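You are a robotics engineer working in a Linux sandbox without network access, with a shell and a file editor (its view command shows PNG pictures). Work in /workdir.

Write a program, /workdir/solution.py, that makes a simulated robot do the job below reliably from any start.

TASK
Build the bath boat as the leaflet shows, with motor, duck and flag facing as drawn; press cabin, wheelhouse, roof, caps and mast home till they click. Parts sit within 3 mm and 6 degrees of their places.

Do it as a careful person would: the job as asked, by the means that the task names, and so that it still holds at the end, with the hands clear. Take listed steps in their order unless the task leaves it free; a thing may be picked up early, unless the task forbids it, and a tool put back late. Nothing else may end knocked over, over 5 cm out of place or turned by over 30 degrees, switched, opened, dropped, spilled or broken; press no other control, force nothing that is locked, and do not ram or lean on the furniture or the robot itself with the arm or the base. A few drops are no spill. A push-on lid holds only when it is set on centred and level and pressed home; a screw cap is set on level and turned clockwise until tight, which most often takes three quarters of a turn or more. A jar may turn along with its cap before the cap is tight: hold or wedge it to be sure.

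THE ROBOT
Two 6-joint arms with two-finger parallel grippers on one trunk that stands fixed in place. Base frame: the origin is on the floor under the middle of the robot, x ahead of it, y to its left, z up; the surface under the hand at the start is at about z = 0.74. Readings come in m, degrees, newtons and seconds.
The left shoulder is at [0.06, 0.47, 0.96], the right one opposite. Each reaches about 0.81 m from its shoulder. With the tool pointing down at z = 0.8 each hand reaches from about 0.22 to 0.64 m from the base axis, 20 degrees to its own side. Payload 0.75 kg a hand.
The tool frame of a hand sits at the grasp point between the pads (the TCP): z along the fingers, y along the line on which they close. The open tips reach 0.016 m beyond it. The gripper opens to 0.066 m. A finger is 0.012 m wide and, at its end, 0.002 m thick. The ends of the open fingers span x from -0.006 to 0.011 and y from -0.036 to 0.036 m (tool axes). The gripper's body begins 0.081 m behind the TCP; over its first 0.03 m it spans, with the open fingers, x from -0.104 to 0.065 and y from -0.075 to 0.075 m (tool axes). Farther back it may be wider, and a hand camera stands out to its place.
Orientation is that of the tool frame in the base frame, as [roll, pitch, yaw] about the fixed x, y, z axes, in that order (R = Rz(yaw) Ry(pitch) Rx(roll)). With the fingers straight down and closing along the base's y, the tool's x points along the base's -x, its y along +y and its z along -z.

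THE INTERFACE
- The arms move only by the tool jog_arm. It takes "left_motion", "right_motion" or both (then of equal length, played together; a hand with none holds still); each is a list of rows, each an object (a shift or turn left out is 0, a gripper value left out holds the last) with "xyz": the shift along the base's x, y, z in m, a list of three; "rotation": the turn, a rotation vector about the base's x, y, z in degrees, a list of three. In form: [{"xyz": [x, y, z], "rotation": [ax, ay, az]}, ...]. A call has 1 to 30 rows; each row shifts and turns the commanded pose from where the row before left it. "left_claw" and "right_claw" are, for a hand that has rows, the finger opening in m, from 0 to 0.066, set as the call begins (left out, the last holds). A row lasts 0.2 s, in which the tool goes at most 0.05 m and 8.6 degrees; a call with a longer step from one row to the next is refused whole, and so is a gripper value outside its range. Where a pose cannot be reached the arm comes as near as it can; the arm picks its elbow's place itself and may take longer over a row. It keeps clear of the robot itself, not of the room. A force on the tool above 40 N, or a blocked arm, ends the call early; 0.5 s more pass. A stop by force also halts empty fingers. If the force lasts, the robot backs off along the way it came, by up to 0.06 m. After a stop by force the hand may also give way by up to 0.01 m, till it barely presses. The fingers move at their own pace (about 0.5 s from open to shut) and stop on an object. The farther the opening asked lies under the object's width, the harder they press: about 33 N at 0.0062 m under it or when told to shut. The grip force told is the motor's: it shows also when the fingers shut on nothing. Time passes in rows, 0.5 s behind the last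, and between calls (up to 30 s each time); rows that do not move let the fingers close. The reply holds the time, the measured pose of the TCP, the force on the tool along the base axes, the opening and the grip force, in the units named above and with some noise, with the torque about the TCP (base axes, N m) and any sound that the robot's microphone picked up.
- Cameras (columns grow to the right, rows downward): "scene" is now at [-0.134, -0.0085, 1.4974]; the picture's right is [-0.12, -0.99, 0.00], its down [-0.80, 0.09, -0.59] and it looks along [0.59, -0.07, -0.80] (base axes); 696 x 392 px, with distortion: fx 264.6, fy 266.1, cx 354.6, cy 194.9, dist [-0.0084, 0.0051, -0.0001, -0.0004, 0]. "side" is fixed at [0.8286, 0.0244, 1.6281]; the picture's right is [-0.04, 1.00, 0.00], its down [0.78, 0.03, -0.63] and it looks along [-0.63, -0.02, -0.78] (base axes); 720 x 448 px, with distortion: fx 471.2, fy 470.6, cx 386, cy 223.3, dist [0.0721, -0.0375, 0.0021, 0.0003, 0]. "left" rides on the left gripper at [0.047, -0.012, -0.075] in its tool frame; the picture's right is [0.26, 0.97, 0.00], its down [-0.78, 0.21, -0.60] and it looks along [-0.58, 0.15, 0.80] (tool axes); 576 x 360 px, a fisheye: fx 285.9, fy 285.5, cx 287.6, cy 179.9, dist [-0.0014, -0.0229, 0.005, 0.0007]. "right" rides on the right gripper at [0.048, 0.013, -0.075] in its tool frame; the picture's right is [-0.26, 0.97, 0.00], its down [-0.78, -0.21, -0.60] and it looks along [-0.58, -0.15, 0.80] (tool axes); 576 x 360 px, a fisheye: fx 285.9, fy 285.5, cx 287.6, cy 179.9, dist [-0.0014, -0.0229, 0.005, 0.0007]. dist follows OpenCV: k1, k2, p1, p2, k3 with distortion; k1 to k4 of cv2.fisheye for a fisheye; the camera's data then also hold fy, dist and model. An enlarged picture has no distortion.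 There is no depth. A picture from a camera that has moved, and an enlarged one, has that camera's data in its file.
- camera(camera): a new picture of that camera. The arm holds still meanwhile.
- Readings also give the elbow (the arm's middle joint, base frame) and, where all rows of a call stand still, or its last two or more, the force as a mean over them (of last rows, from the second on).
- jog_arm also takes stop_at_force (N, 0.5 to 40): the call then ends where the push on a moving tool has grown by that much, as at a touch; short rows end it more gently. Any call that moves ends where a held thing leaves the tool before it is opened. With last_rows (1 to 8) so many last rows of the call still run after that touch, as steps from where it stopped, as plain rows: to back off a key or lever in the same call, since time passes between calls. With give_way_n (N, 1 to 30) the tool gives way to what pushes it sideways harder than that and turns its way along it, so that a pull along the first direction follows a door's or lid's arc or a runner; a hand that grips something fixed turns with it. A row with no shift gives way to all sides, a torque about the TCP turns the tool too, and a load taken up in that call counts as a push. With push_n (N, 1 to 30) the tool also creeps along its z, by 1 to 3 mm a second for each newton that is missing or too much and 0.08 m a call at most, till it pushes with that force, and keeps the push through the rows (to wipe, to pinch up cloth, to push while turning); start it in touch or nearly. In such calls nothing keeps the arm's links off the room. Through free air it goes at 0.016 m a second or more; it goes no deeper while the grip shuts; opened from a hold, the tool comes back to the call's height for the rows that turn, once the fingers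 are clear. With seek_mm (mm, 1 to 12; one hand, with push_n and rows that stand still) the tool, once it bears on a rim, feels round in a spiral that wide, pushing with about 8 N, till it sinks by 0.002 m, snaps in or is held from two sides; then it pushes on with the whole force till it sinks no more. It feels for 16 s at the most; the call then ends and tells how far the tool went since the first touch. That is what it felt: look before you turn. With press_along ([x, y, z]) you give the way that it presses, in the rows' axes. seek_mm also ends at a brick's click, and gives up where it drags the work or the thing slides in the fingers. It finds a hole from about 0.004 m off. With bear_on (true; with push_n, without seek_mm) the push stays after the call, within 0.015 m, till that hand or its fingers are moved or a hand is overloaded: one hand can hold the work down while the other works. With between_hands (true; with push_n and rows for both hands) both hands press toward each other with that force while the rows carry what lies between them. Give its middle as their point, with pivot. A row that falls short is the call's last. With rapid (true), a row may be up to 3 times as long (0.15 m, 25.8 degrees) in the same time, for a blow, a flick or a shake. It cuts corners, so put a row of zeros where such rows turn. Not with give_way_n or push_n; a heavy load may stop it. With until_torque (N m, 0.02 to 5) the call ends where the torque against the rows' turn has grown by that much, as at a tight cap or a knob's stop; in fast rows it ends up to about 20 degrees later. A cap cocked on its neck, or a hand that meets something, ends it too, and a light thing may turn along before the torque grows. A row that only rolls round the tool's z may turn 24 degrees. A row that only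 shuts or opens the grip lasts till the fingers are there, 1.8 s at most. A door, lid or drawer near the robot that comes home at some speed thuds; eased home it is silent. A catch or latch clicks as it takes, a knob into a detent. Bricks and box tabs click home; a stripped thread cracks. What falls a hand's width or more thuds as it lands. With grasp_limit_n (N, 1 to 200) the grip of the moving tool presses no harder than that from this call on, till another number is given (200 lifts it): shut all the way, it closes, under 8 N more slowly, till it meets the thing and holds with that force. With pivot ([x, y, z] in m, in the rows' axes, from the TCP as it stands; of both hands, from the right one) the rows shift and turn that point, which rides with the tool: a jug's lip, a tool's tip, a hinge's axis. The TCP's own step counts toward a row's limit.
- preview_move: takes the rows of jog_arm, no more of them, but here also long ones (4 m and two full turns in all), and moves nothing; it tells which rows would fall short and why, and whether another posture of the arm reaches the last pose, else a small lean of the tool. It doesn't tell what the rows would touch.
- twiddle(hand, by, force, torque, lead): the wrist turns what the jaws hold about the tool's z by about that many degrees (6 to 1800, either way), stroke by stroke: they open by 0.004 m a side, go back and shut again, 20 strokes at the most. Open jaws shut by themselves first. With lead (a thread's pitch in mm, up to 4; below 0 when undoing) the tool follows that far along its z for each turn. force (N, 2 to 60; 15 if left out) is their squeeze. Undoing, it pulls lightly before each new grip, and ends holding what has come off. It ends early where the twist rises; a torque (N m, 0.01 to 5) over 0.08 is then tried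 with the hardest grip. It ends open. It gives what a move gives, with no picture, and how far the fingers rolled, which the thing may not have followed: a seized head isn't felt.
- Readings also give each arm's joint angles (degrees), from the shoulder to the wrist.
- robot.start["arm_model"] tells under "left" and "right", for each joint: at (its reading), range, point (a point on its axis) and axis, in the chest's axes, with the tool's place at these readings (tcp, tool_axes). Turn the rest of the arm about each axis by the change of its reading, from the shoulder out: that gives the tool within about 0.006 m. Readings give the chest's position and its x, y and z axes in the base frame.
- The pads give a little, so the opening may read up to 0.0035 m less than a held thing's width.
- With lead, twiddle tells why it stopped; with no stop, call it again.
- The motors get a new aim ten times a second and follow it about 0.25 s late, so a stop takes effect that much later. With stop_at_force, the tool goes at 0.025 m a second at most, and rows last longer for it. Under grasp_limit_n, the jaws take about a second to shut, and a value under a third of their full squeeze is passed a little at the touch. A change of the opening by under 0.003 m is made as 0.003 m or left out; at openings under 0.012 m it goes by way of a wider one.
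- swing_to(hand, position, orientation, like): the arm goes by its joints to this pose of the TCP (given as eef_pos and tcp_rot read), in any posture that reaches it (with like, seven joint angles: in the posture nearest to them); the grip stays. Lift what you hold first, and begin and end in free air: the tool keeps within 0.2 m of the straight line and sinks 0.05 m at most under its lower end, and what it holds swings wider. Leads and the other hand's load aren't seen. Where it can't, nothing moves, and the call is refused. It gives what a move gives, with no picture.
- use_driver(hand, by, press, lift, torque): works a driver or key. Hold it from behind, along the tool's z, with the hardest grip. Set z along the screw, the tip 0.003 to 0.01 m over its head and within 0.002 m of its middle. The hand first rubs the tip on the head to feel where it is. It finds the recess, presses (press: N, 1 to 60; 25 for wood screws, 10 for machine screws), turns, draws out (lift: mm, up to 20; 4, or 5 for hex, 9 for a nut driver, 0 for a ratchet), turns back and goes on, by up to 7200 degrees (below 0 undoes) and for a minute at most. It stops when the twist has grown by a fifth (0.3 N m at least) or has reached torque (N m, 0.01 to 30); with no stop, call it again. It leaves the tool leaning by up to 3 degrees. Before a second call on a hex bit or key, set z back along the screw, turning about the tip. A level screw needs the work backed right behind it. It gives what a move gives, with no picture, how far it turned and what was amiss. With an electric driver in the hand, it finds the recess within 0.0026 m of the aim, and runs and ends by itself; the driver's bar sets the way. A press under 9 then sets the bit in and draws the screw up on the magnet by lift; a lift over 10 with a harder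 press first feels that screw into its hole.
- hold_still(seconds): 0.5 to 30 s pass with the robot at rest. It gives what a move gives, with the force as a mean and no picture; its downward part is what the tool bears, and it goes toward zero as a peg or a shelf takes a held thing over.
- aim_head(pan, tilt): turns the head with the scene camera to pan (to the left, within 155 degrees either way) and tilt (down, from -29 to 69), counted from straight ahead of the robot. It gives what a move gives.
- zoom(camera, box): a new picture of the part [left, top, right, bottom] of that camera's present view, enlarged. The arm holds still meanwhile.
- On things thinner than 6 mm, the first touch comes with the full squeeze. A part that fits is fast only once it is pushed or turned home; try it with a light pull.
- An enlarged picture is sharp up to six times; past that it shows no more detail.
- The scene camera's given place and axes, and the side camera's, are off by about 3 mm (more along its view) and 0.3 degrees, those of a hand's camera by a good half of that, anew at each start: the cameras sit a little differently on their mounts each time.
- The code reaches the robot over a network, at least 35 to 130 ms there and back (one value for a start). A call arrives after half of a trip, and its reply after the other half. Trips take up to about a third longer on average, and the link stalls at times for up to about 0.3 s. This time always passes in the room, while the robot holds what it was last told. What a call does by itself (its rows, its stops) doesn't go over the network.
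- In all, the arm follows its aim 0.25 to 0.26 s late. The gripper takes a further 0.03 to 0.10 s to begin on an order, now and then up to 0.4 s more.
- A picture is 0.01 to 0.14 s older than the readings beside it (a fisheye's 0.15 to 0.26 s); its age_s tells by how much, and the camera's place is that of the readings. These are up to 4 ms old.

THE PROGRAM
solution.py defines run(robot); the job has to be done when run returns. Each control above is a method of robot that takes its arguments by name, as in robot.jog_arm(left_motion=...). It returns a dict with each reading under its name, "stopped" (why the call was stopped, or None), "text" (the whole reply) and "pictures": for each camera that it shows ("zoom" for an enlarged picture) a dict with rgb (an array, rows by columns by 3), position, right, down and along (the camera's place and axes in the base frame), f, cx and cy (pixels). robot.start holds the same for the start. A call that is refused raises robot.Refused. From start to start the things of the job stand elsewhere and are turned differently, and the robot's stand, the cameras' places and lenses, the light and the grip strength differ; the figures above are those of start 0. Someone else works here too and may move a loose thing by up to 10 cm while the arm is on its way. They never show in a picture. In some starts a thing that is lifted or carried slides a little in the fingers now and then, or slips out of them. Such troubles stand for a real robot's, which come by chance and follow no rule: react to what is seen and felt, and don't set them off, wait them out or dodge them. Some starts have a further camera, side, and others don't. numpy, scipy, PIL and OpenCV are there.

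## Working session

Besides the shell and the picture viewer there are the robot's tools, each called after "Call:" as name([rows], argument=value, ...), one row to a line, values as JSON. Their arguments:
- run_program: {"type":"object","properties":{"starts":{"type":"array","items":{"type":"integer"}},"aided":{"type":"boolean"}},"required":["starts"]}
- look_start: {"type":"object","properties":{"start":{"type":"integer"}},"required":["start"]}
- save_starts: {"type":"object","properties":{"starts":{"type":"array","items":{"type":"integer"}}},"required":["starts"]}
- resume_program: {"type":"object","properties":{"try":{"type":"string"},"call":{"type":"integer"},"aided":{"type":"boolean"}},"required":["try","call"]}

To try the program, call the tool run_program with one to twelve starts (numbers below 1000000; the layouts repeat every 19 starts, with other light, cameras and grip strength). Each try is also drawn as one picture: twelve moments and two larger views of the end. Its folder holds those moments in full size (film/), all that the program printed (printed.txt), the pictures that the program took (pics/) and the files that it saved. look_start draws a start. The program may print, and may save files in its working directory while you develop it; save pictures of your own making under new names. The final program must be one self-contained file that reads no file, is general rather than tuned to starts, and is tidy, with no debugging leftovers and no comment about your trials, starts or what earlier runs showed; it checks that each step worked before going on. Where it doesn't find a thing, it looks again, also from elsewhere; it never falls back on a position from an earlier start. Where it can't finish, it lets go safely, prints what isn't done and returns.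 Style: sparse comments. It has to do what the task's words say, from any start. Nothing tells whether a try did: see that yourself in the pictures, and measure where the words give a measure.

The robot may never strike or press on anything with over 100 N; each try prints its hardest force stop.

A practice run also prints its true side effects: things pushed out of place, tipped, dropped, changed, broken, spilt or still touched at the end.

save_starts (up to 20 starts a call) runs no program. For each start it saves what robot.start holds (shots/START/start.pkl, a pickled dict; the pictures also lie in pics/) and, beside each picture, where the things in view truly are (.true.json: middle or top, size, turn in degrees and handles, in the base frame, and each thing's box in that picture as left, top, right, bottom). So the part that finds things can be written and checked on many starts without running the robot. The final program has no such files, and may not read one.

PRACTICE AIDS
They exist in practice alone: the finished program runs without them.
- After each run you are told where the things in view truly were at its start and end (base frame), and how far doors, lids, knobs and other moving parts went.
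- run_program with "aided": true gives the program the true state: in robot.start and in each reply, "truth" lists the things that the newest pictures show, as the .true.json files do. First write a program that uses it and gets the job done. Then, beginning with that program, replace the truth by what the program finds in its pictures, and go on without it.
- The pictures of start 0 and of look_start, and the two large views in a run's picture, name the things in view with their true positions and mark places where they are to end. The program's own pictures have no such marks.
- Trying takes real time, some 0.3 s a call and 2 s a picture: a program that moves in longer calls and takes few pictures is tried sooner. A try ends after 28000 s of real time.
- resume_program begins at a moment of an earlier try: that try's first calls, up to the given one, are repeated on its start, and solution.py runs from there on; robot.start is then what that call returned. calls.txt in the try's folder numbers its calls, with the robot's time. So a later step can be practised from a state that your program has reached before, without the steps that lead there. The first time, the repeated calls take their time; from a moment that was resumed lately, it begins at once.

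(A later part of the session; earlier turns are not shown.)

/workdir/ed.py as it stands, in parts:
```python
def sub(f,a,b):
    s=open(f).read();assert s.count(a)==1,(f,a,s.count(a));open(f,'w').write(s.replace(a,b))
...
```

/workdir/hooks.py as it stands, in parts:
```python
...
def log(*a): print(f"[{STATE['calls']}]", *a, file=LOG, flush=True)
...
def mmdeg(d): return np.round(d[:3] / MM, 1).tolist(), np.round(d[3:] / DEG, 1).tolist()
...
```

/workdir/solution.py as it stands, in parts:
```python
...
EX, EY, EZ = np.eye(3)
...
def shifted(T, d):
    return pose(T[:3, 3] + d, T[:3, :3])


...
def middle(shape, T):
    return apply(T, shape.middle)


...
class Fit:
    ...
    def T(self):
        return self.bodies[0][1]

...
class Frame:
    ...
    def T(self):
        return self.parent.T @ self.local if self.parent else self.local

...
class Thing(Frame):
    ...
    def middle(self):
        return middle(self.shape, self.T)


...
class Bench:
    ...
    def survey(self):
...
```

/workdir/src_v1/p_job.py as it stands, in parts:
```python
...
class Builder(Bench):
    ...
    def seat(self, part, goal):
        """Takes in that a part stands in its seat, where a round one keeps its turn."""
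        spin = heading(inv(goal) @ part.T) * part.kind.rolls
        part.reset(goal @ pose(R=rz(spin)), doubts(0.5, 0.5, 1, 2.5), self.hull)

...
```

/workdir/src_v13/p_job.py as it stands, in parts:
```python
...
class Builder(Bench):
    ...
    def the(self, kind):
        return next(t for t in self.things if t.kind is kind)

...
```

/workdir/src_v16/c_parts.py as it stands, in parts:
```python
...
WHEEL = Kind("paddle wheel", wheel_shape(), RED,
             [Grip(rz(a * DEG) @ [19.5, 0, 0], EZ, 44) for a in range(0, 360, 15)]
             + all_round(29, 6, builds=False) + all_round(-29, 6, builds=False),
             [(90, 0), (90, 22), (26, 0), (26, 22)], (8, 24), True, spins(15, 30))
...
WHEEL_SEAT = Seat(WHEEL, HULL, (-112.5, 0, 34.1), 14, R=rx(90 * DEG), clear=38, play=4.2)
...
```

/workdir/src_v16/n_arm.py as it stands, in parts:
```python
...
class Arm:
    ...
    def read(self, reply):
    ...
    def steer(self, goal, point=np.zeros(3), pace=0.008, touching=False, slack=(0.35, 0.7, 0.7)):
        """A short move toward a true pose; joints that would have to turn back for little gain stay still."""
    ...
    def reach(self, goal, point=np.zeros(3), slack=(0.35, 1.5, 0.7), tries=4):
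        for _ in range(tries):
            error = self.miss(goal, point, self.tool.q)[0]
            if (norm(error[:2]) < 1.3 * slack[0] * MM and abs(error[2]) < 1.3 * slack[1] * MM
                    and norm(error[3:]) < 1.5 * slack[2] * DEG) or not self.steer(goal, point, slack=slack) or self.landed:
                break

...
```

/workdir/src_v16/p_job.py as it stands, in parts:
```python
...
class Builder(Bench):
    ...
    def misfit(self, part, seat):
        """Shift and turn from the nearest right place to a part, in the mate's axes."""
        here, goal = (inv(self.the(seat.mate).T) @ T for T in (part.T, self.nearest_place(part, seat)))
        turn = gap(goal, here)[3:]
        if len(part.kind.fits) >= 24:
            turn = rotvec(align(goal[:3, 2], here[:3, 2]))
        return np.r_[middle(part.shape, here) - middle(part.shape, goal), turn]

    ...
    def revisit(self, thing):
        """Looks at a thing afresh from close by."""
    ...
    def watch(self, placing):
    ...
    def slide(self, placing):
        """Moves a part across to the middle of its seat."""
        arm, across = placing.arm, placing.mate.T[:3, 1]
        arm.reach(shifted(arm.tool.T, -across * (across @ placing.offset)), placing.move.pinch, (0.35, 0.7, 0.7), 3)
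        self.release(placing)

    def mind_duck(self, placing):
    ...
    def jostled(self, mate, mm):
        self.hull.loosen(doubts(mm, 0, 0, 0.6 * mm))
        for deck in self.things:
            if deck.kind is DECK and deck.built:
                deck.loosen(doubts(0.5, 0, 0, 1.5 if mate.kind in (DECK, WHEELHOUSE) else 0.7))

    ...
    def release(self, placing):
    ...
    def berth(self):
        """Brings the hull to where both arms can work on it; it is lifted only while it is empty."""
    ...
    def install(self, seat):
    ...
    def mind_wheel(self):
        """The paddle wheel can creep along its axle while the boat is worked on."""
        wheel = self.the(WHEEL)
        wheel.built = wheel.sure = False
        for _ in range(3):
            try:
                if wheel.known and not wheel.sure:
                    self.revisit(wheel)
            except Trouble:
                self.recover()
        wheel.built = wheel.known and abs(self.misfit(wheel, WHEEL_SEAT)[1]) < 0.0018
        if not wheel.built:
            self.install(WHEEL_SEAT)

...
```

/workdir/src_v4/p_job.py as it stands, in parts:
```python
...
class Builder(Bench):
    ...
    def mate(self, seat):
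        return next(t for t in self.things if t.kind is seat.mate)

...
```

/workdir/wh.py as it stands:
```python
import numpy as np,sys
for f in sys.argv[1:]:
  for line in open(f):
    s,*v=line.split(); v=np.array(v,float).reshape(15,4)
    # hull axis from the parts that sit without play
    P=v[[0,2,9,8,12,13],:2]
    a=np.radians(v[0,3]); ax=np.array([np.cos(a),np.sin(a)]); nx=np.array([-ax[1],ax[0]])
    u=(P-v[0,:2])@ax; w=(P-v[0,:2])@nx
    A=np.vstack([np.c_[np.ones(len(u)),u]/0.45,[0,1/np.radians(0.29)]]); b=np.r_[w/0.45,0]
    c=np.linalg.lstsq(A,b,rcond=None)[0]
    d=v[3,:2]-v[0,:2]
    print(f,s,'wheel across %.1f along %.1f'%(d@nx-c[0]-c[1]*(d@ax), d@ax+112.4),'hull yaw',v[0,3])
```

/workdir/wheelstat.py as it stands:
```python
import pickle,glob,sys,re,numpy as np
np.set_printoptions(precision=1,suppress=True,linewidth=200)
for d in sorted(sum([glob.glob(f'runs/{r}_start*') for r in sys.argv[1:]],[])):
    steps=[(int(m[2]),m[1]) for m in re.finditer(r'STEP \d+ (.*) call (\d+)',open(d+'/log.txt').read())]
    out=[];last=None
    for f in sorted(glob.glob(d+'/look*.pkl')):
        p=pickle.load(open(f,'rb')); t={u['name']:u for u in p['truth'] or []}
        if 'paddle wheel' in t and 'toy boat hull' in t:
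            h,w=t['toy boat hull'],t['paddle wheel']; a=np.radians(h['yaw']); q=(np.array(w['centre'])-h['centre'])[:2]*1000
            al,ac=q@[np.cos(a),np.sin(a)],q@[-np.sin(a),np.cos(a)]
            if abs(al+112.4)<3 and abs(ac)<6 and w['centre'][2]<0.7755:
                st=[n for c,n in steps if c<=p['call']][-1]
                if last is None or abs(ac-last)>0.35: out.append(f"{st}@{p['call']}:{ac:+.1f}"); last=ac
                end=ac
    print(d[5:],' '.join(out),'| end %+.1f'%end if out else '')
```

```bash
cd /workdir; export OMP_NUM_THREADS=1 OPENBLAS_NUM_THREADS=1; sed -n 175,226p src/p_job.py; grep -n "def inspect" -A32 src/o_eyes.py src/p_job.py; grep -n "def come_round" -A28 src/*.py; grep -n "def reach" -A25 src/n_arm.py;  grep -n "def steer" -A36 src/n_arm.py; ls runs | cut -c1-3 | sort | uniq -c | tail -22 | tr '\n' ' '
```

```text
            self.uneasy = part.missed = True
            raise Trouble(f"the fingers missed the {part.name}")
        self.grasped(part, move)
        return True

    def grasped(self, part, move):
        """Takes in that the closed fingers have centred the part and squared it up."""
        arm = move.arm
        part.hand_over(arm.tool)
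        part.loosen(np.diag(np.square([0.6 * MM, 2 * MM, 0.6 * MM, 4 * DEG, 2 * DEG, 4 * DEG])))
        centre, axis = apply(move.grasp, move.pinch), move.grasp[:3, 1]
        if part.kind.rolls and abs(axis[2]) < 0.5:
            axis = unit(part.local[1, :3] * [1, 1, 0])
            centre = centre * [0, 0, 1]
        H = np.zeros((3, len(self.belief.P)))
        H[:, part.slot] = np.vstack([lever(apply(part.local, centre) - apply(part.local, part.pivot))[1], np.eye(6)[[3, 5]]])
        turn = rotvec(align(part.local[:3, :3] @ axis, EY))
        self.belief.observe(H, np.r_[-apply(part.local, centre)[1], turn[[0, 2]]], [0.3 * MM, DEG, DEG])
        arm.held, self.hold = part, move
        part.rested = part.built = part.doubted = part.missed = False

    def lift(self, arm, height):
        start = arm.tool.T
        for up in np.linspace(0.006, height, math.ceil(height / 0.025) + 1):
            arm.steer(shifted(start, up * EZ), pace=0.004 if up < 0.01 else 0.008, slack=(0.5, 1.5, 1.5))

    def inspect(self, arm, part, mate=None):
        """Looks at a part and at all that bears its mate."""
        bearers = [t for t in self.things if mate and (t is mate or (t.kind in (HULL, DECK) and mate.rides_on(t)))]
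        self.look(arm, part, *bearers)
        if mate and not self.hull.known:
            raise Trouble("the boat has moved")

    def watch(self, placing):
        part, move = placing.part, placing.move
        part.loosen(doubts(0.4, 0.4, 1, 1))
        self.inspect(move.arm, part, placing.mate)
        slid = gap(move.grasp, inv(part.local))
        if norm(apply(part.local @ move.grasp, move.pinch) - move.pinch) > 0.005 or norm(slid[3:]) > 10 * DEG:
            raise Trouble(f"the {part.name} has slid in the fingers")
        if part.doubted and placing.seat and len(self.shunned) < 3:
            self.shunned.append(move)
            raise Trouble(f"the {part.name} hangs askew in the fingers")

    def approach(self, placing):
        arm, entry = placing.arm, placing.entry
        self.fly(arm, placing.aim(max(entry + 0.03, placing.clear + 0.012))[0], 0.015)
        for stages in ((), (0.021, 0.014), (0.009, 0.005)) if placing.seat else ((), (0.02, 0.012)):
            for above in stages:
                arm.steer(*placing.aim(entry + above))
            self.watch(placing)
            if norm(placing.goal[:3, 3] - placing.move.goal[:3, 3]) > 0.012:
src/p_job.py:201:    def inspect(self, arm, part, mate=None):
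src/p_job.py-202-        """Looks at a part and at all that bears its mate."""
src/p_job.py-203-        bearers = [t for t in self.things if mate and (t is mate or (t.kind in (HULL, DECK) and mate.rides_on(t)))]
src/p_job.py-204-        self.look(arm, part, *bearers)
src/p_job.py-205-        if mate and not self.hull.known:
src/p_job.py-206-            raise Trouble("the boat has moved")
src/p_job.py-207-
src/p_job.py-208-    def watch(self, placing):
src/p_job.py-209-        part, move = placing.part, placing.move
src/p_job.py-210-        part.loosen(doubts(0.4, 0.4, 1, 1))
src/p_job.py-211-        self.inspect(move.arm, part, placing.mate)
src/p_job.py-212-        slid = gap(move.grasp, inv(part.local))
src/p_job.py-213-        if norm(apply(part.local @ move.grasp, move.pinch) - move.pinch) > 0.005 or norm(slid[3:]) > 10 * DEG:
src/p_job.py-214-            raise Trouble(f"the {part.name} has slid in the fingers")
src/p_job.py-215-        if part.doubted and placing.seat and len(self.shunned) < 3:
src/p_job.py-216-            self.shunned.append(move)
src/p_job.py-217-            raise Trouble(f"the {part.name} hangs askew in the fingers")
src/p_job.py-218-
src/p_job.py-219-    def approach(self, placing):
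src/p_job.py-220-        arm, entry = placing.arm, placing.entry
src/p_job.py-221-        self.fly(arm, placing.aim(max(entry + 0.03, placing.clear + 0.012))[0], 0.015)
src/p_job.py-222-        for stages in ((), (0.021, 0.014), (0.009, 0.005)) if placing.seat else ((), (0.02, 0.012)):
src/p_job.py-223-            for above in stages:
src/p_job.py-224-                arm.steer(*placing.aim(entry + above))
src/p_job.py-225-            self.watch(placing)
src/p_job.py-226-            if norm(placing.goal[:3, 3] - placing.move.goal[:3, 3]) > 0.012:
src/p_job.py-227-                raise Trouble("the boat has shifted")
src/p_job.py-228-
src/p_job.py-229-    def set_down(self, part, move):
src/p_job.py-230-        placing = Placing(part, move)
src/p_job.py-231-        self.approach(placing)
src/p_job.py-232-        self.lower(placing, 0.0008)
src/p_job.py-233-        self.release(placing)
src/o_eyes.py:381:    def come_round(self, target, away):
src/o_eyes.py-382-        """Brings a hand's camera to see a spot, each time from another side. Returns that arm, if either can."""
src/o_eyes.py-383-        self.side_of_view += 2.4
src/o_eyes.py-384-        choices = [(*self.vantage(arm, target, away, self.side_of_view), arm) for arm in self.arms]
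src/o_eyes.py-385-        T, cost, arm = min(choices, key=lambda choice: choice[1])
src/o_eyes.py-386-        if np.isinf(cost):
src/o_eyes.py-387-            return None
src/o_eyes.py-388-        self.fly(arm, T)
src/o_eyes.py-389-        return arm
src/o_eyes.py-390-
src/o_eyes.py-391-    def last_view(self, arm):
src/o_eyes.py-392-        self.view.T, self.view.cache = arm.camera.T, {}
src/o_eyes.py-393-        return self.view, [finger.body for finger in arm.fingers]
src/o_eyes.py-394-
src/o_eyes.py-395-    def search_boat(self, thing):
src/o_eyes.py-396-        """Looks from three sides for a part that may have fallen on the boat, or into its seat."""
src/o_eyes.py-397-        views, kind = [], thing.kind
src/o_eyes.py-398-        for _ in range(3):
src/o_eyes.py-399-            arm = self.hull.known and self.come_round(self.hull.middle + 0.03 * EZ, 0.25)
src/o_eyes.py-400-            if arm:
src/o_eyes.py-401-                arm.grip(WIDE)
src/o_eyes.py-402-                self.look(arm)
src/o_eyes.py-403-                views.append(self.last_view(arm))
src/o_eyes.py-404-        if not (views and self.hull.known):
src/o_eyes.py-405-            return
src/o_eyes.py-406-        boat = [t.body for t in self.things if t is self.hull or t.rides_on(self.hull)]
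src/o_eyes.py-407-        relief, seats = Relief(boat), [seat for seat in STEPS if seat.kind is kind]
src/o_eyes.py-408-        seated = [shifted(T, up * seat.entry * EZ) for seat in seats for T in self.places(seat) for up in (0, 0.5, 1)]
src/o_eyes.py-409-        spots = [odd_spot(views, kind, boat, relief)] + [self.places(seat)[0][:3, 3] for seat in seats]
173:    def reach(self, goal, point=np.zeros(3), slack=(0.35, 1.5, 0.7), tries=4):
174-        for _ in range(tries):
175-            error = self.miss(goal, point, self.tool.q)[0]
176-            if (norm(error[:2]) < 1.3 * slack[0] * MM and abs(error[2]) < 1.3 * slack[1] * MM
177-                    and norm(error[3:]) < 1.5 * slack[2] * DEG) or not self.steer(goal, point, slack=slack) or self.landed:
178-                break
179-
180-    def outward(self, T):
181-        return unit((T[:3, 3] - self.kin.shoulder) * [1, 1, 0])
182-
183-    def points(self, width=None):
184-        half = (self.width if width is None else width) / 2
185-        P = [P + out * half for P, out in (TIPS, SHANKS)] + [self.housing]
186-        return np.vstack(P + ([apply(self.held.local, surface(self.held.shape, 6))] if self.held else []))
187-
188-    def column(self, T, height, pull, near):
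189-        """Joint readings from a pose straight up to a height, drawn in by pull or as the reach demands."""
190-        path = []
191-        rise = max(0.0, height - T[2, 3])
192-        for up in np.linspace(0, rise, int(rise / 0.02) + 2):
193-            arm = T[:3, 3] + up * EZ - self.kin.hand * T[:3, 2] - self.kin.shoulder
194-            limit = max(0.97 * (self.kin.upper + self.kin.fore), norm(arm - up * EZ) - up)
195-            inward = max(norm(arm[:2]) - math.sqrt(limit ** 2 - arm[2] ** 2), min(pull, max(0, up - 0.03)))
196-            goal = inv(self.tool.parent.T) @ shifted(T, up * EZ - inward * unit(arm * [1, 1, 0]))
197-            near = self.kin.nearest(goal, near + self.tool.offsets) - self.tool.offsets
198-            path.append(near)
153:    def steer(self, goal, point=np.zeros(3), pace=0.008, touching=False, slack=(0.35, 0.7, 0.7)):
154-        """A short move toward a true pose; joints that would have to turn back for little gain stay still."""
155-        weights = 1 / np.array([slack[0] * MM] * 2 + [slack[1] * MM] + [slack[2] * DEG] * 3)
156-        q = want = self.tool.q
157-        for _ in range(5):
158-            error, J = self.miss(goal, point, want)
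159-            J = weights[:, None] * J
160-            want = want + np.linalg.solve(J.T @ J + np.eye(6) / (6 * DEG) ** 2, J.T @ (weights * error))
161-        options, taken = [], self.taken
162-        for used in map(np.array, itertools.product((True, False), repeat=6)):
163-            A, change = J[:, used], np.zeros(6)
164-            change[used] = (want - q)[used] + np.linalg.solve(
165-                A.T @ A + np.eye(used.sum()) / DEG ** 2, A.T @ J[:, ~used] @ (want - q)[~used])
166-            unsure = (0.015 * DEG + 0.15 * self.play(q) * np.abs(np.sign(change) - taken)) * used
167-            options.append((norm(J @ (q + change - want)) ** 2 + norm(J * unsure) ** 2, change))
168-        change = min(options, key=lambda option: option[0])[1]
169-        if change.any():
170-            self.follow([q + change], pace, touching)
171-        return change.any()
172-
173-    def reach(self, goal, point=np.zeros(3), slack=(0.35, 1.5, 0.7), tries=4):
174-        for _ in range(tries):
175-            error = self.miss(goal, point, self.tool.q)[0]
176-            if (norm(error[:2]) < 1.3 * slack[0] * MM and abs(error[2]) < 1.3 * slack[1] * MM
177-                    and norm(error[3:]) < 1.5 * slack[2] * DEG) or not self.steer(goal, point, slack=slack) or self.landed:
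178-                break
179-
180-    def outward(self, T):
181-        return unit((T[:3, 3] - self.kin.shoulder) * [1, 1, 0])
182-
183-    def points(self, width=None):
184-        half = (self.width if width is None else width) / 2
185-        P = [P + out * half for P, out in (TIPS, SHANKS)] + [self.housing]
186-        return np.vstack(P + ([apply(self.held.local, surface(self.held.shape, 6))] if self.held else []))
187-
188-    def column(self, T, height, pull, near):
189-        """Joint readings from a pose straight up to a height, drawn in by pull or as the reach demands."""
     12 032      12 033      12 034       4 035      12 036       6 037       6 038      12 039       6 040       2 041      12 042       1 043       1 044       1 045       1 046       1 047      12 048       1 049      12 050       8 052      10 053      12 055 
```

```bash
cd /workdir; export OMP_NUM_THREADS=1 OPENBLAS_NUM_THREADS=1; for r in 040 041 042 043 044 045 046 047 048 049 051 052 053; do ls runs/${r}_start*/log.txt >/dev/null 2>&1 && timeout 100 python3 wheelstat.py $r; done 2>&1 | cut -c1-260; python3 wh.py e04*.txt e050.txt | awk '{print $1,$2,$5}' | tr '\n' ';'
```

```text
040_start100  
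040_start68  
040_start91  
040_start93  
040_start94  
040_start96  
041_start100  
041_start91  
043_start109  
044_start109  
045_start109  
046_start109  
047_start109  
048_start115  
048_start116  
048_start117  
048_start118  
048_start119  
048_start120  
048_start121  
048_start122  
048_start123  
048_start124  
048_start125  
048_start128  
049_start123  
052_start20 paddle wheel@304:+0.0 duck@461:+3.0 duck@556:+2.0 wheelhouse@562:+1.0 roof@682:+0.1 funnel@729:+2.1 life ring@862:+1.0 | end +1.0
052_start21 paddle wheel@331:+0.1 cabin@477:+0.9 wheelhouse@590:+2.2 roof@770:+1.4 roof@777:+1.7 funnel@824:+1.2 funnel@866:+2.0 cap@882:+1.2 cap@923:+0.3 | end +0.3
052_start22 cabin@433:-0.1 funnel@828:+0.9 funnel@842:+2.0 funnel@897:-1.0 funnel@922:+1.0 funnel@997:-1.0 funnel@1019:+1.1 | end +1.0
052_start23  
052_start24 paddle wheel@418:-2.0 cabin@465:+0.0 cabin@504:+0.9 deck@520:+1.9 roof@988:+1.0 | end +1.0
052_start25 cabin@355:+0.4 deck@449:+1.6 wheelhouse@737:+0.7 wheelhouse@773:-0.3 roof@917:+1.3 cap@1047:+2.6 cap@1055:+1.9 | end +1.9
052_start26 cabin@327:-0.5 cabin@417:+0.0 deck@426:-0.5 wheelhouse@645:+0.4 roof@654:-0.5 roof@699:+0.6 roof@701:+1.4 | end +1.4
052_start27 cabin@241:+1.3 cabin@430:-0.7 cabin@443:+1.3 duck@491:+2.3 duck@529:+1.3 funnel@1022:+0.1 funnel@1034:+1.3 | end +1.3
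053_start28  
053_start29 cabin@236:-1.0 roof@471:+0.0 funnel@560:-1.0 cap@718:+1.0 mast@870:+0.0 | end +0.0
053_start30 paddle wheel@339:-2.2 cabin@374:-1.4 deck@418:-0.9 duck@504:-0.4 roof@686:-1.4 funnel@732:-0.6 cap@834:-0.0 cap@876:+0.5 cap@912:-0.0 life ring@921:+0.5 life ring@1004:-0.6 mast@1052:-1.1 mast@1091:-0.6 | end -0.6
053_start31 cabin@280:-0.3 roof@522:+0.6 cap@664:-0.3 cap@706:+0.7 cap@759:+1.9 life ring@767:+0.7 life ring@848:-1.0 mast@905:+1.2 mast@928:-0.1 | end -0.1
053_start32 cabin@294:+1.0 duck@404:+0.0 | end +0.0
053_start33 cabin@229:+2.0 deck@274:+1.3 roof@452:+0.3 roof@504:+2.0 funnel@590:+1.3 cap@715:+0.3 cap@762:+2.3 cap@793:+1.0 mast@897:-0.2 mast@956:+2.0 mast@974:+1.0 mast@986:+2.3 | end +2.3
053_start34 cabin@277:+0.6 cabin@310:+1.1 duck@390:+0.6 duck@489:-0.9 wheelhouse@626:-0.0 roof@636:-0.5 roof@672:+0.9 roof@677:-0.0 roof@679:-1.4 funnel@718:-0.6 funnel@725:-0.0 cap@801:+1.4 cap@835:-0.0 cap@844:+0.6 cap@939:+1.1 life ring@947:+2.0 life ring@1
053_start35 cabin@289:+0.9 duck@411:-0.0 wheelhouse@477:-1.0 wheelhouse@545:-0.1 roof@555:-1.1 funnel@637:-2.1 cap@679:-0.1 cap@714:-1.1 cap@723:+0.9 cap@759:-0.1 mast@970:+0.9 mast@992:+0.0 mast@1088:-1.0 mast@1102:-0.1 mast@1112:+0.9 | end +0.9
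053_start36 cabin@238:+1.0 funnel@771:-0.1 funnel@785:+0.9 mast@1082:+1.9 mast@1155:-0.0 mast@1164:+1.9 | end +1.9
053_start37 cabin@216:+0.9 cabin@368:-1.0 deck@377:+1.9 duck@447:+0.9 funnel@835:-0.0 funnel@879:+0.9 cap@894:+1.9 cap@935:+0.9 life ring@972:+2.0 life ring@1052:+1.0 mast@1109:+2.0 mast@1128:+0.1 mast@1143:+2.0 | end +2.0
e040.txt 100 1.4;e040.txt 91 0.2;e040.txt 94 -0.1;e040.txt 96 -1.1;e040.txt 93 0.0;e040.txt 68 0.8;e041.txt 91 0.5;e041.txt 100 0.2;e042.txt 103 0.3;e042.txt 104 0.6;e042.txt 105 0.6;e042.txt 106 0.3;e042.txt 107 0.7;e042.txt 108 0.5;e042.txt 109 -4.5;e042.txt 110 -0.5;e042.txt 111 1.8;e042.txt 112 1.2;e042.txt 113 0.9;e042.txt 114 -1.0;e050.txt 126 0.3;e050.txt 127 -0.8;e050.txt 129 1.6;e050.txt 130 -0.2;e050.txt 131 -0.3;e050.txt 132 1.3;e050.txt 133 -0.4;e050.txt 135 1.0;e050.txt 136 2.0;e050.txt 137 -0.0;e050.txt 138 0.3;
```

```bash
cd /workdir; cat mk.sh; ls *.py | tr '\n' ' '; diff <(cat src_v16/*.py) runs/047_start109/solution.py | grep -n "" | tail -90 | cut -c1-200; cat runs/047_start109/log.txt | tail -30 | cut -c1-200; grep -n "def sink" -B1 -A16 src/p_job.py
```

```text
#!/bin/bash
# dev build: pieces, an optional override, hooks
cd /workdir; cat src/*.py $1 hooks.py > solution.py; python -c "import ast;ast.parse(open('solution.py').read())"
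an1.py an2.py an3.py an4.py an5.py arm1.py armfit.py bias.py cab.py calib0.py calib1.py chk.py ck.py col0.py col1.py creep.py creep2.py creep3.py crops.py ctl.py ctl2.py ctl3.py ctl4.py ctl5.py ctl6.py ctl7.py deckyaw.py det1.py dev.py ds.py duck.py duck2.py duck3.py duck4.py ed.py eng.py fingfit.py fitall.py fmask.py fr.py fr2.py hooks.py hooks_names.py hullmove.py inhand.py jolt.py jumps.py kin0.py land.py lk.py mast1.py mast2.py mast3.py mc.py mc2.py mc3.py mem.py mont.py moved.py ov.py parfit.py pk.py pl.py plan1.py plot.py q1.py refine.py rev.py sagr.py sc.py sc2.py seats.py showtrue.py sm.py snd.py sol_020.py sol_029.py sol_030.py sol_032.py sol_036.py sol_039.py sol_042.py sol_050.py sol_054.py solution.py sw.py sw2.py sw3.py sw4.py sw5.py t.py t_boat0.py t_boat1.py t_boat2.py t_fall.py t_ring.py tidy.py tri.py trk.py trk2.py truthlib.py tt.py tw.py twins.py wh.py wheel2.py wheel3.py wheelstat.py why2.py why3.py why4.py 351:>         o = Drawing(view, [t.body] + in_line(view, t.body, [u.body for u in items if u is not t]), 1, 200).outline(120)
352:>         col = {True: (0, 255, 0), False: (255, 0, 0), None: (0, 255, 255)}[taken.get(id(t))]
353:>         for p in (view.project(o.P)[0] + .5) * 1.5 - .5:
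354:>             cv2.circle(im, (int(p[0] * 16), int(p[1] * 16)), 10, col, -1, cv2.LINE_AA, 4)
355:>     cv2.putText(im, f"{STATE['n']} {arm.name} call {STATE['calls']}", (3, 16), 0, 0.6, (255, 255, 0), 2)
356:>     Image.fromarray(im).save(f"look{STATE['n']:03d}.jpg", quality=88)
357:>     pickle.dump(dict(T=view.T, f=view.f, centre=view.centre, arm=arm.name, width=arm.width, tool=arm.tool.T, q=arm.tool.q, call=STATE['calls'],
358:>                      jpg=cv2.imencode('.png', view.rgb)[1], truth=STATE['reply'].get('truth'), held=arm.held and s.things.index(arm.held),
359:>                      things=[(t.name, t.T, t.known, t.built) for t in s.things]), open(f"look{STATE['n']:03d}.pkl", 'wb'))
360:>     tr = STATE['reply'].get('truth') or []
361:>     for t in set(focus) & set(seen):
362:>         c = [u for u in tr if u['name'] == TRUE[t.name]]
363:>         H = t.relative_to(arm.tool); sd = np.sqrt(np.diag(H @ s.belief.P @ H.T))
364:>         u = min(c, key=lambda u: norm(u['centre'] - t.middle)) if c else None
365:>         log(f"    = {t.name} at", np.round(t.middle, 4).tolist(), f"yaw {heading(t.T) / DEG:.1f} tilt {angle(t.T[:3, 2], EZ) / DEG:.1f} sd", *mmdeg(sd),
366:>             *(['true', u['centre'], u['yaw'], u['tilt']] if u else []))
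367:>     if s.caution: log('    offsets', arm.tool.offsets / DEG, 'cam', *mmdeg(gap(arm.mount, arm.camera.local)), f"cpu {time.process_time() - STATE['t0']:.1f}")
368:> wrap_method(Bench, 'look', after_look, before_look)
369:> wrap_method(Bench, 'search', lambda s, r, view, t, *a: log('  search', t.name, t.known, np.round(t.middle, 3).tolist(), f"tilt {angle(t.T[:3, 2], EZ) / DEG:.0f}"))
370:> wrap_method(Bench, 'weigh', lambda s, r, view, t, *a: log('  weigh', t.name, t.known, np.round(t.middle, 3).tolist(), f"tilt {angle(t.T[:3, 2], EZ) / DEG:.0f}"), lambda s, view, t, *a: log('  be
371:> wrap_method(Bench, 'find_again', lambda s, r, view, arm, t, first: log('    find_again', t.name, bool(r and r.taken)))
372:> wrap_method(Bench, 'lose', None, lambda s, t: log('LOSE', t.name))
373:> wrap_method(Bench, 'turn_to', None, lambda s, v, a, t, T: log('    turn_to', t.name, *mmdeg(gap(t.T, T))))
374:> def after_overview(s, view, *a): Image.fromarray(view.rgb).save(f"over{STATE['calls']:04d}.jpg", quality=85)
375:> wrap_method(Bench, 'overview', after_overview)
376:> _trouble = Trouble.__init__
377:> def trouble_init(s, *a): log('TROUBLE', *a); _trouble(s, *a)
378:> Trouble.__init__ = trouble_init
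379:> def after_plan(s, m, part, seat):
380:>     if not m: return log('NOPLAN', part.name)
381:>     log(f"PLAN {part.name} {m.arm.name} final {m.final} cost {m.cost:.1f} lean {angle((part.T @ m.grasp)[:3, 2], -EZ) / DEG:.0f}->{angle((m.goal @ m.grasp)[:3, 2], -EZ) / DEG:.0f} w{m.width * 10
382:> if 'Builder' in globals():
383:>     wrap_method(Builder, 'next_move', after_plan)
384:>     wrap_method(Builder, 'pick', None, lambda s, p, m: log('PICK', p.name))
385:>     wrap_method(Builder, 'insert', lambda s, r, p, *a: log('PUT done, snapped', p.snapped), lambda s, p, m, seat: log('PUT', p.name))
386:>     wrap_method(Builder, 'set_down', None, lambda s, p, m: log('SETDOWN', p.name))
387:>     wrap_method(Builder, 'tow', lambda s, r, rel: log('TOW done', r), lambda s, rel: log('TOW', np.round(s.hull.middle, 3).tolist()))
388:>     wrap_method(Builder, 'berth', lambda s, r: log('BERTH done', np.round(s.hull.middle, 3).tolist()), lambda s: log('BERTH'))
389:>     wrap_method(Builder, 'let_go', None, lambda s: log('LETGO'))
390:>     wrap_method(Builder, 'dragged', None, lambda s, pl: log('  DRAG', np.round(pl.offset / MM, 1).tolist()))
391:>     wrap_method(Builder, 'sits', lambda s, r, p, seat, play=0: log('SITS', p.name, r, *mmdeg(s.misfit(p, seat))))
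392:>     wrap_method(Builder, 'install', lambda s, r, seat: STATE.setdefault('done', []).append(seat.kind.name))
393:>     wrap_method(Placing, '__init__', lambda s, r, *a: STATE.update(placing=s))
394:>     wrap_method(Builder, 'release', None, lambda s, pl: (log(f'  RELEASE at {pl.height * 1000:.1f}'), STATE.update(placing=None)))
395:>     def hh(s): return f"h {STATE['placing'].height * 1000:.1f}" if STATE.get('placing') and s.held else ''
396:>     def lateral(s): return mmdeg(np.r_[STATE['placing'].offset, s.miss(*STATE['placing'].aim(0), s.tool.q)[0][3:]])
397:>     def after_steer(s, r, goal, point=np.zeros(3), *a, **k):
398:>         if r: log('      miss', *mmdeg(s.miss(goal, point, s.tool.q)[0]), hh(s))
399:>     wrap_method(Arm, 'steer', after_steer)
400:>     wrap_method(Arm, 'press', lambda s, r, f: log(f'  press {f}', np.round(s.force, 1).tolist(), hh(s), lateral(s), f'w{s.width * 1000:.1f}', 'CLICK' * s.clicked))
401:>     wrap_method(Arm, 'shake', lambda s, r, p, f: log(f'  shake {f}', np.round(s.force).tolist(), hh(s), lateral(s), 'CLICK' * s.clicked))
402:>     wrap_method(Builder, 'engage', lambda s, r, pl: log('  ENGAGED aside', pl.aside / MM), lambda s, pl: log(f'  ENGAGE entry {pl.entry * 1000:.1f}'))
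403:>     # checkpoints
404:>     import io
405:>     def singletons():
406:>         d = {}
407:>         for n, v in globals().items():
408:>             if isinstance(v, (Kind, Shape, type)) : d[n] = v
409:>             if isinstance(v, Kind): d[n + '.shape'] = v.shape
410:>         for i, v in enumerate(BOARDS): d[f'B{i}'] = v; d[f'B{i}.shape'] = v.shape
411:>         return d
412:>     def save_state(s, name):
413:>         ids = {id(v): n for n, v in singletons().items()}; ids[id(s.robot)] = 'robot'
414:>         class P(pickle.Pickler):
415:>             def persistent_id(self, o): return ids.get(id(o))
416:>         view, s.view = getattr(s, 'view', None), None
417:>         with open(name, 'wb') as f: P(f).dump((s, STATE['calls'], STATE['n'], STATE.get('step')))
418:>         s.view = view
419:>     def load_state(name, robot):
420:>         d = singletons(); d['robot'] = robot
421:>         class U(pickle.Unpickler):
422:>             def persistent_load(self, n): return d[n]
423:>         s, STATE['calls'], STATE['n'], STATE['step'] = U(open(name, 'rb')).load()
424:>         return s
425:>     def before_install(s, seat):
426:>         STATE['step'] = STEPS.index(seat); log(f"STEP {STATE['step']} {seat.kind.name} call {STATE['calls']}")
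427:>         try: save_state(s, f"ck{STATE['step']:02d}.pkl")
428:>         except Exception as e: log('no checkpoint', repr(e))
429:>     wrap_method(Builder, 'install', None, before_install)
430:>     def after_held(s, r, arm, part, mate=None):
431:>         if arm.held and STATE.get('placing'): log('    in hand', *mmdeg(gap(inv(s.hold.grasp), arm.held.local)), 'offset', np.round(STATE['placing'].offset / MM, 1).tolist(), f"tilt {STATE['plac
432:>     wrap_method(Builder, 'inspect', after_held)
433:> for extra in globals().get('MORE_HOOKS', []): extra()
434:> _run = run
435:> def run(robot):
436:>     t0 = time.time()
437:>     try: _run(Proxy(robot))
438:>     except Exception: log(traceback.format_exc()); print(traceback.format_exc()[-700:])
439:>     pickle.dump(SENDS, open('sends.pkl', 'wb'))
440:>     print(f"done {len(STATE.get('done', []))} calls {STATE['calls']} looks {STATE['n']} real {time.time() - t0:.0f}s cpu {time.process_time():.0f}s")
[902]   DRAG [0.8, 1.6, 1.9]
[902]   LOOK 144 r ['mast', 'hull']
[903]     fit hull         ok  e0.50 p1.6 n229 m0 [-0.1, -0.0, -0.0] [-0.1, 0.0, 0.0]
[903]     fit deck         ok  e0.50 p1.8 n284 m3 [1.0, -0.5, 0.8] [0.1, -0.1, -0.3]
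[903]     fit mast         ok  e0.36 p0.0 n300 m0 [-0.1, 0.0, -0.2] [-0.1, -0.1, -0.1]
[903]     = mast at [0.4063, -0.0384, 0.8174] yaw -12.8 tilt 1.1 sd [0.3, 0.2, 0.4] [0.3, 0.3, 0.4]
[903]     = hull at [0.3282, -0.0217, 0.7631] yaw -12.0 tilt 0.0 sd [0.4, 0.4, 0.3] [0.1, 0.1, 0.2]
[903]     in hand [1.4, 0.4, 0.7] [-0.7, 2.0, -0.2] offset [0.7, -0.2, 1.3] tilt 1.1
[904]   press 10 [-5.5, -6.2, 7.7] h 1.2 ([0.8, -0.1, 1.2], [-0.6, 1.1, 0.8]) w15.6 
[905]   press 16 [-2.8, -3.0, 15.7] h 0.9 ([0.9, -0.2, 0.9], [-0.5, 1.1, 0.8]) w15.6 
[906]    TEXT None ['heard: snap']
[906]   press 21 [8.6, 10.6, 23.9] h -0.3 ([0.5, -0.3, -0.3], [-0.6, 1.2, 0.8]) w15.6 CLICK
[907]   press 3 [-11.6, -13.6, -1.8] h 0.4 ([1.2, 0.1, 0.4], [-0.3, 1.2, 0.7]) w15.6 CLICK
[907]   DRAG [1.2, 0.1, 0.4]
[907]   RELEASE at 0.4
[908]   r grip 27.0 -> 26.6 F [-7, -9, -1] 0.0
[909]   r go p[0.4133, -0.0396, 0.8325] off [0.6, 0.4, -0.7] [0.1, -0.2, 0.1] F [-8, -10, -2] w26.6  q 0+--++
[909]       miss [-0.7, -0.5, 1.7] [0.3, -0.2, -0.1] 
[910]   r go p[0.4144, -0.0383, 0.8596] off [2.0, 2.2, 3.5] [0.4, -0.3, 0.1] F [4, 5, -4] w26.6  q 0---++
[910]       miss [-2.0, -2.3, -3.5] [-0.3, 0.4, -0.1] 
[911]   r grip 66.0 -> 65.4 F [7, 8, -3] 0.1
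[911]   LOOK 145 r ['mast', 'hull']
[912]     fit hull         ok  e0.58 p1.7 n300 m1 [0.0, 0.6, -0.3] [0.2, 0.0, 0.0]
[912]     fit deck         ok  e0.55 p1.8 n300 m2 [0.2, -0.1, 0.7] [0.2, -0.1, 0.2]
[912]     fit mast         ok  e0.56 p0.3 n300 m3 [-0.8, -0.6, 0.5] [0.1, -0.5, 0.4]
[912]     = mast at [0.4068, -0.038, 0.8163] yaw -12.2 tilt 0.5 sd [0.3, 0.3, 0.5] [0.3, 0.3, 0.4]
[912]     = hull at [0.3292, -0.0217, 0.7631] yaw -12.0 tilt 0.0 sd [0.4, 0.3, 0.3] [0.1, 0.1, 0.2]
[912] PUT done, snapped True
[913]   r go p[0.4138, -0.0396, 0.9659] off [0.9, 0.8, 5.1] [0.3, -0.2, -0.4] F [-4, -5, -5] w65.4  q [50, 46, 36, 2, 96, -117]
[914]   r go p[0.2445, -0.4611, 1.0739] off [-5.6, -1.0, -6.0] [-0.3, -2.7, 0.2] F [6, 1, 5] w65.4  q [3, -34, 118, 1, 93, 3]
351-
352:    def sink(self, placing, height):
353-        placing.arm.steer(*placing.aim(height), 0.004, True, (0.7, 0.4, 0.8))
354-
355-    def lower(self, placing, enough):
356-        """Goes down step by step, the harder the more it sticks, until the part is low enough or sinks no more."""
357-        arm, stalls, deeper = placing.arm, 0, 0.0
358-        while placing.height > enough and not (placing.seat and arm.clicked):
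359-            before = placing.height
360-            height = before - 0.012 if before > 0.016 else 0.003 if before > 0.006 else enough - 0.0008
361-            self.sink(placing, height - deeper)
362-            deeper = np.clip(deeper + 0.7 * (placing.height - height), 0, 0.007) if placing.seat else 0.0
363-            if before - placing.height < 0.001:
364-                stalls += 1
365-                if placing.height < 0.003 or stalls == (3 if placing.seat else 2):
366-                    return
367-                if placing.seat and not self.the(DUCK).built:
368-                    arm.shake(placing.point, 0.002)
```

```bash
cd /workdir; export OMP_NUM_THREADS=1 OPENBLAS_NUM_THREADS=1; diff -r src src_v16 && echo src_same
python3 - <<'E'
from ed import sub
sub('src/p_job.py','''        """Moves a part across to the middle of its seat."""
        arm, across = placing.arm, placing.mate.T[:3, 1]
        arm.reach(shifted(arm.tool.T, -across * (across @ placing.offset)), placing.move.pinch, (0.35, 0.7, 0.7), 3)
        self.release(placing)
''','''        """Eases a part up in its seat, so that the boat does not come along, and moves it across to the middle."""
        arm, pinch = placing.arm, placing.move.pinch
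        arm.reach(shifted(arm.tool.T, 0.003 * EZ), pinch, (0.7, 0.7, 1.0), 2)
        for _ in range(3):
            self.jostled(placing.mate, 2.0)
            self.watch(placing)
            across = placing.mate.T[:3, 1]
            if abs(across @ placing.offset) < 0.0007:
                break
            arm.reach(shifted(arm.tool.T, -across * (across @ placing.offset)), pinch, (0.35, 0.7, 0.7), 3)
        arm.steer(shifted(arm.tool.T, -max(0.0, placing.height - 0.0005) * EZ), pinch, 0.004, True)
        self.jostled(placing.mate, 2.0)
        self.release(placing)
''')
sub('src/p_job.py','''                if wheel.known and not wheel.sure:
                    self.revisit(wheel)
''','''                if wheel.known and not wheel.sure:
                    self.jostled(self.hull, 2.0)
                    self.revisit(wheel)
''')
E
cat > t_slide.py <<'E'


def build(self):
    self.survey()
    self.caution = 0
    self.berth()
    self.install(WHEEL_SEAT)
    home = WHEEL_SEAT.local.copy()
    for y in (0.0033, -0.0033):
        log('SHOVE', y)
        WHEEL_SEAT.local = shifted(home, y * EY); WHEEL_SEAT.play = 0.0062
        self.the(WHEEL).built = False
        self.install(WHEEL_SEAT)
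        WHEEL_SEAT.local = home; WHEEL_SEAT.play = 0.0042
        log('MIND')
        self.mind_wheel()
        log('MINDED', *mmdeg(self.misfit(self.the(WHEEL), WHEEL_SEAT)))
    self.the(WHEEL).built = False
    self.jostled(self.hull, 3.0); self.revisit(self.the(WHEEL))
    log('LAST', *mmdeg(self.misfit(self.the(WHEEL), WHEEL_SEAT)))
Builder.build = build
E
grep -n "class Seat" -A12 src/c_parts.py; sed -n 100,152p src/n_arm.py
cat src/*.py t_slide.py hooks.py > solution.py
cat >> solution.py <<'E'
_test = run
def run(robot):
    _test(robot)
    raise RuntimeError("end of the wheel test: this build is not a solution")
E
python3 -c "import ast;ast.parse(open('solution.py').read())"
```

```text
src_same
267:class Seat:
268-    """Where a part belongs on its mate, and whether it clicks.
269-
270-    Heights above that: entry, where it first touches; caught, where it is surely in; clear, where it has room.
271-    play: how far it can slide there across the boat."""
272-
273-    def __init__(self, kind, mate, place, entry, clicks=False, R=None, clear=0, bite=2.8, play=0):
274-        self.kind, self.mate, self.local, self.clicks = kind, mate, pose(np.multiply(place, MM), R), clicks
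275-        self.entry, self.caught, self.clear, self.play = np.multiply([entry, entry - bite, max(entry, clear), play], MM)
276-
277-
278-WHEEL_SEAT = Seat(WHEEL, HULL, (-112.5, 0, 34.1), 14, R=rx(90 * DEG), clear=38, play=4.2)
279-DECK_SEAT = Seat(DECK, CABIN, (0, 0, 26), 53)
        poses = [self.kin.forward(q) for q in path]
        steps = np.array([gap(a, b) for a, b in zip(poses, poses[1:])])
        lengths = np.maximum(np.linalg.norm(steps[:, :3], axis=1) / pace,
                             np.linalg.norm(steps[:, 3:], axis=1) / (8 * DEG)) + 1e-9
        rows = np.arange(int(lengths.sum() + 2.6))
        speeds = np.minimum(np.minimum(rows, rows[::-1]) + 0.5, 2.0)
        marks = np.cumsum(speeds) / speeds.sum() * lengths.sum()
        track = np.column_stack([np.interp(marks, np.r_[0, np.cumsum(lengths)], column) for column in path.T])
        taken, orders = self.taken, []
        for last, q in zip([path[0], *track], track):
            before, taken = taken, np.where(np.abs(q - last) > 1e-8, np.sign(q - last), taken)
            if not orders and np.abs(taken - before).max() > 0.5:
                orders.append(last + self.sag + taken * self.play(last))
            orders.append(q + self.sag + taken * self.play(q))
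        self.parked = False
        self.send(orders)
        self.landed = self.reading[2, 3] > poses[-1][2, 3] + 0.001 and (touching or self.force[2] > 14)
        if not self.landed:
            driven, over = np.ptp(path, axis=0) > 0, self.tool.q - path[-1]
            trust = np.where(driven, 0.85, 0.5 * (over * taken > 0.2 * DEG))
            sag = self.order - self.tool.q - np.sign(taken) * self.play(self.tool.q)
            self.sag = np.clip(self.sag + trust * (sag - self.sag), -10 * DEG, 10 * DEG)

    def press(self, force):
        """Shifts the command, as far as the reach allows, so that the motors bear straight down with so many newtons."""
        T, axes, points = self.kin.chain(self.tool.q)
        torque = np.cross(axes, T[:3, 3] - points)[:, 2] * (self.force[2] - force)
        torque += 0.5 * np.cross(axes, points[4] - points)[:, :2] @ self.force[:2]
        orders, sag = [self.order + share * torque / STIFFNESS for share in (0.4, 0.75, 1)], self.sag
        try:
            self.send(orders)
        except Trouble:
            if self.stopped != FELL_SHORT:
                raise
            self.command, self.order, self.sag = self.kin.forward(orders[0]), orders[0], sag

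    def shake(self, point, radius):
        """Circles a point of the tool with the waist and the wrist, while shoulder and elbow keep pushing."""
        light = np.array([0.7, 0, 0, 1, 1, 0])
        J = self.miss(self.tool.T, point, self.tool.q)[1][:3] * light
        ways = light[:, None] * np.linalg.pinv(J, 0.15)[:, :2]
        turns = np.arange(17) * math.pi / 4
        swings = radius * (np.minimum(np.minimum(turns, turns[::-1]) / 2, 1) * [np.cos(turns), np.sin(turns)]).T @ ways.T
        centre = np.where(light > 0, self.tool.q + self.sag, self.order)
        self.send([*(centre + swings[1:] + np.sign(np.diff(swings, axis=0)) * PLAY), centre])

    def miss(self, goal, point, q):
        """How far a point of the tool is from where it should be, and how the joints change that."""
        T = self.tool.at(q)
        here = apply(T, point)
        J = lever(here - T[:3, 3]) @ block_diag(*[self.tool.parent.T[:3, :3]] * 2) @ self.kin.jacobian(q + self.tool.offsets)
        return np.r_[apply(goal, point) - here, gap(T, goal)[3:]], J
```

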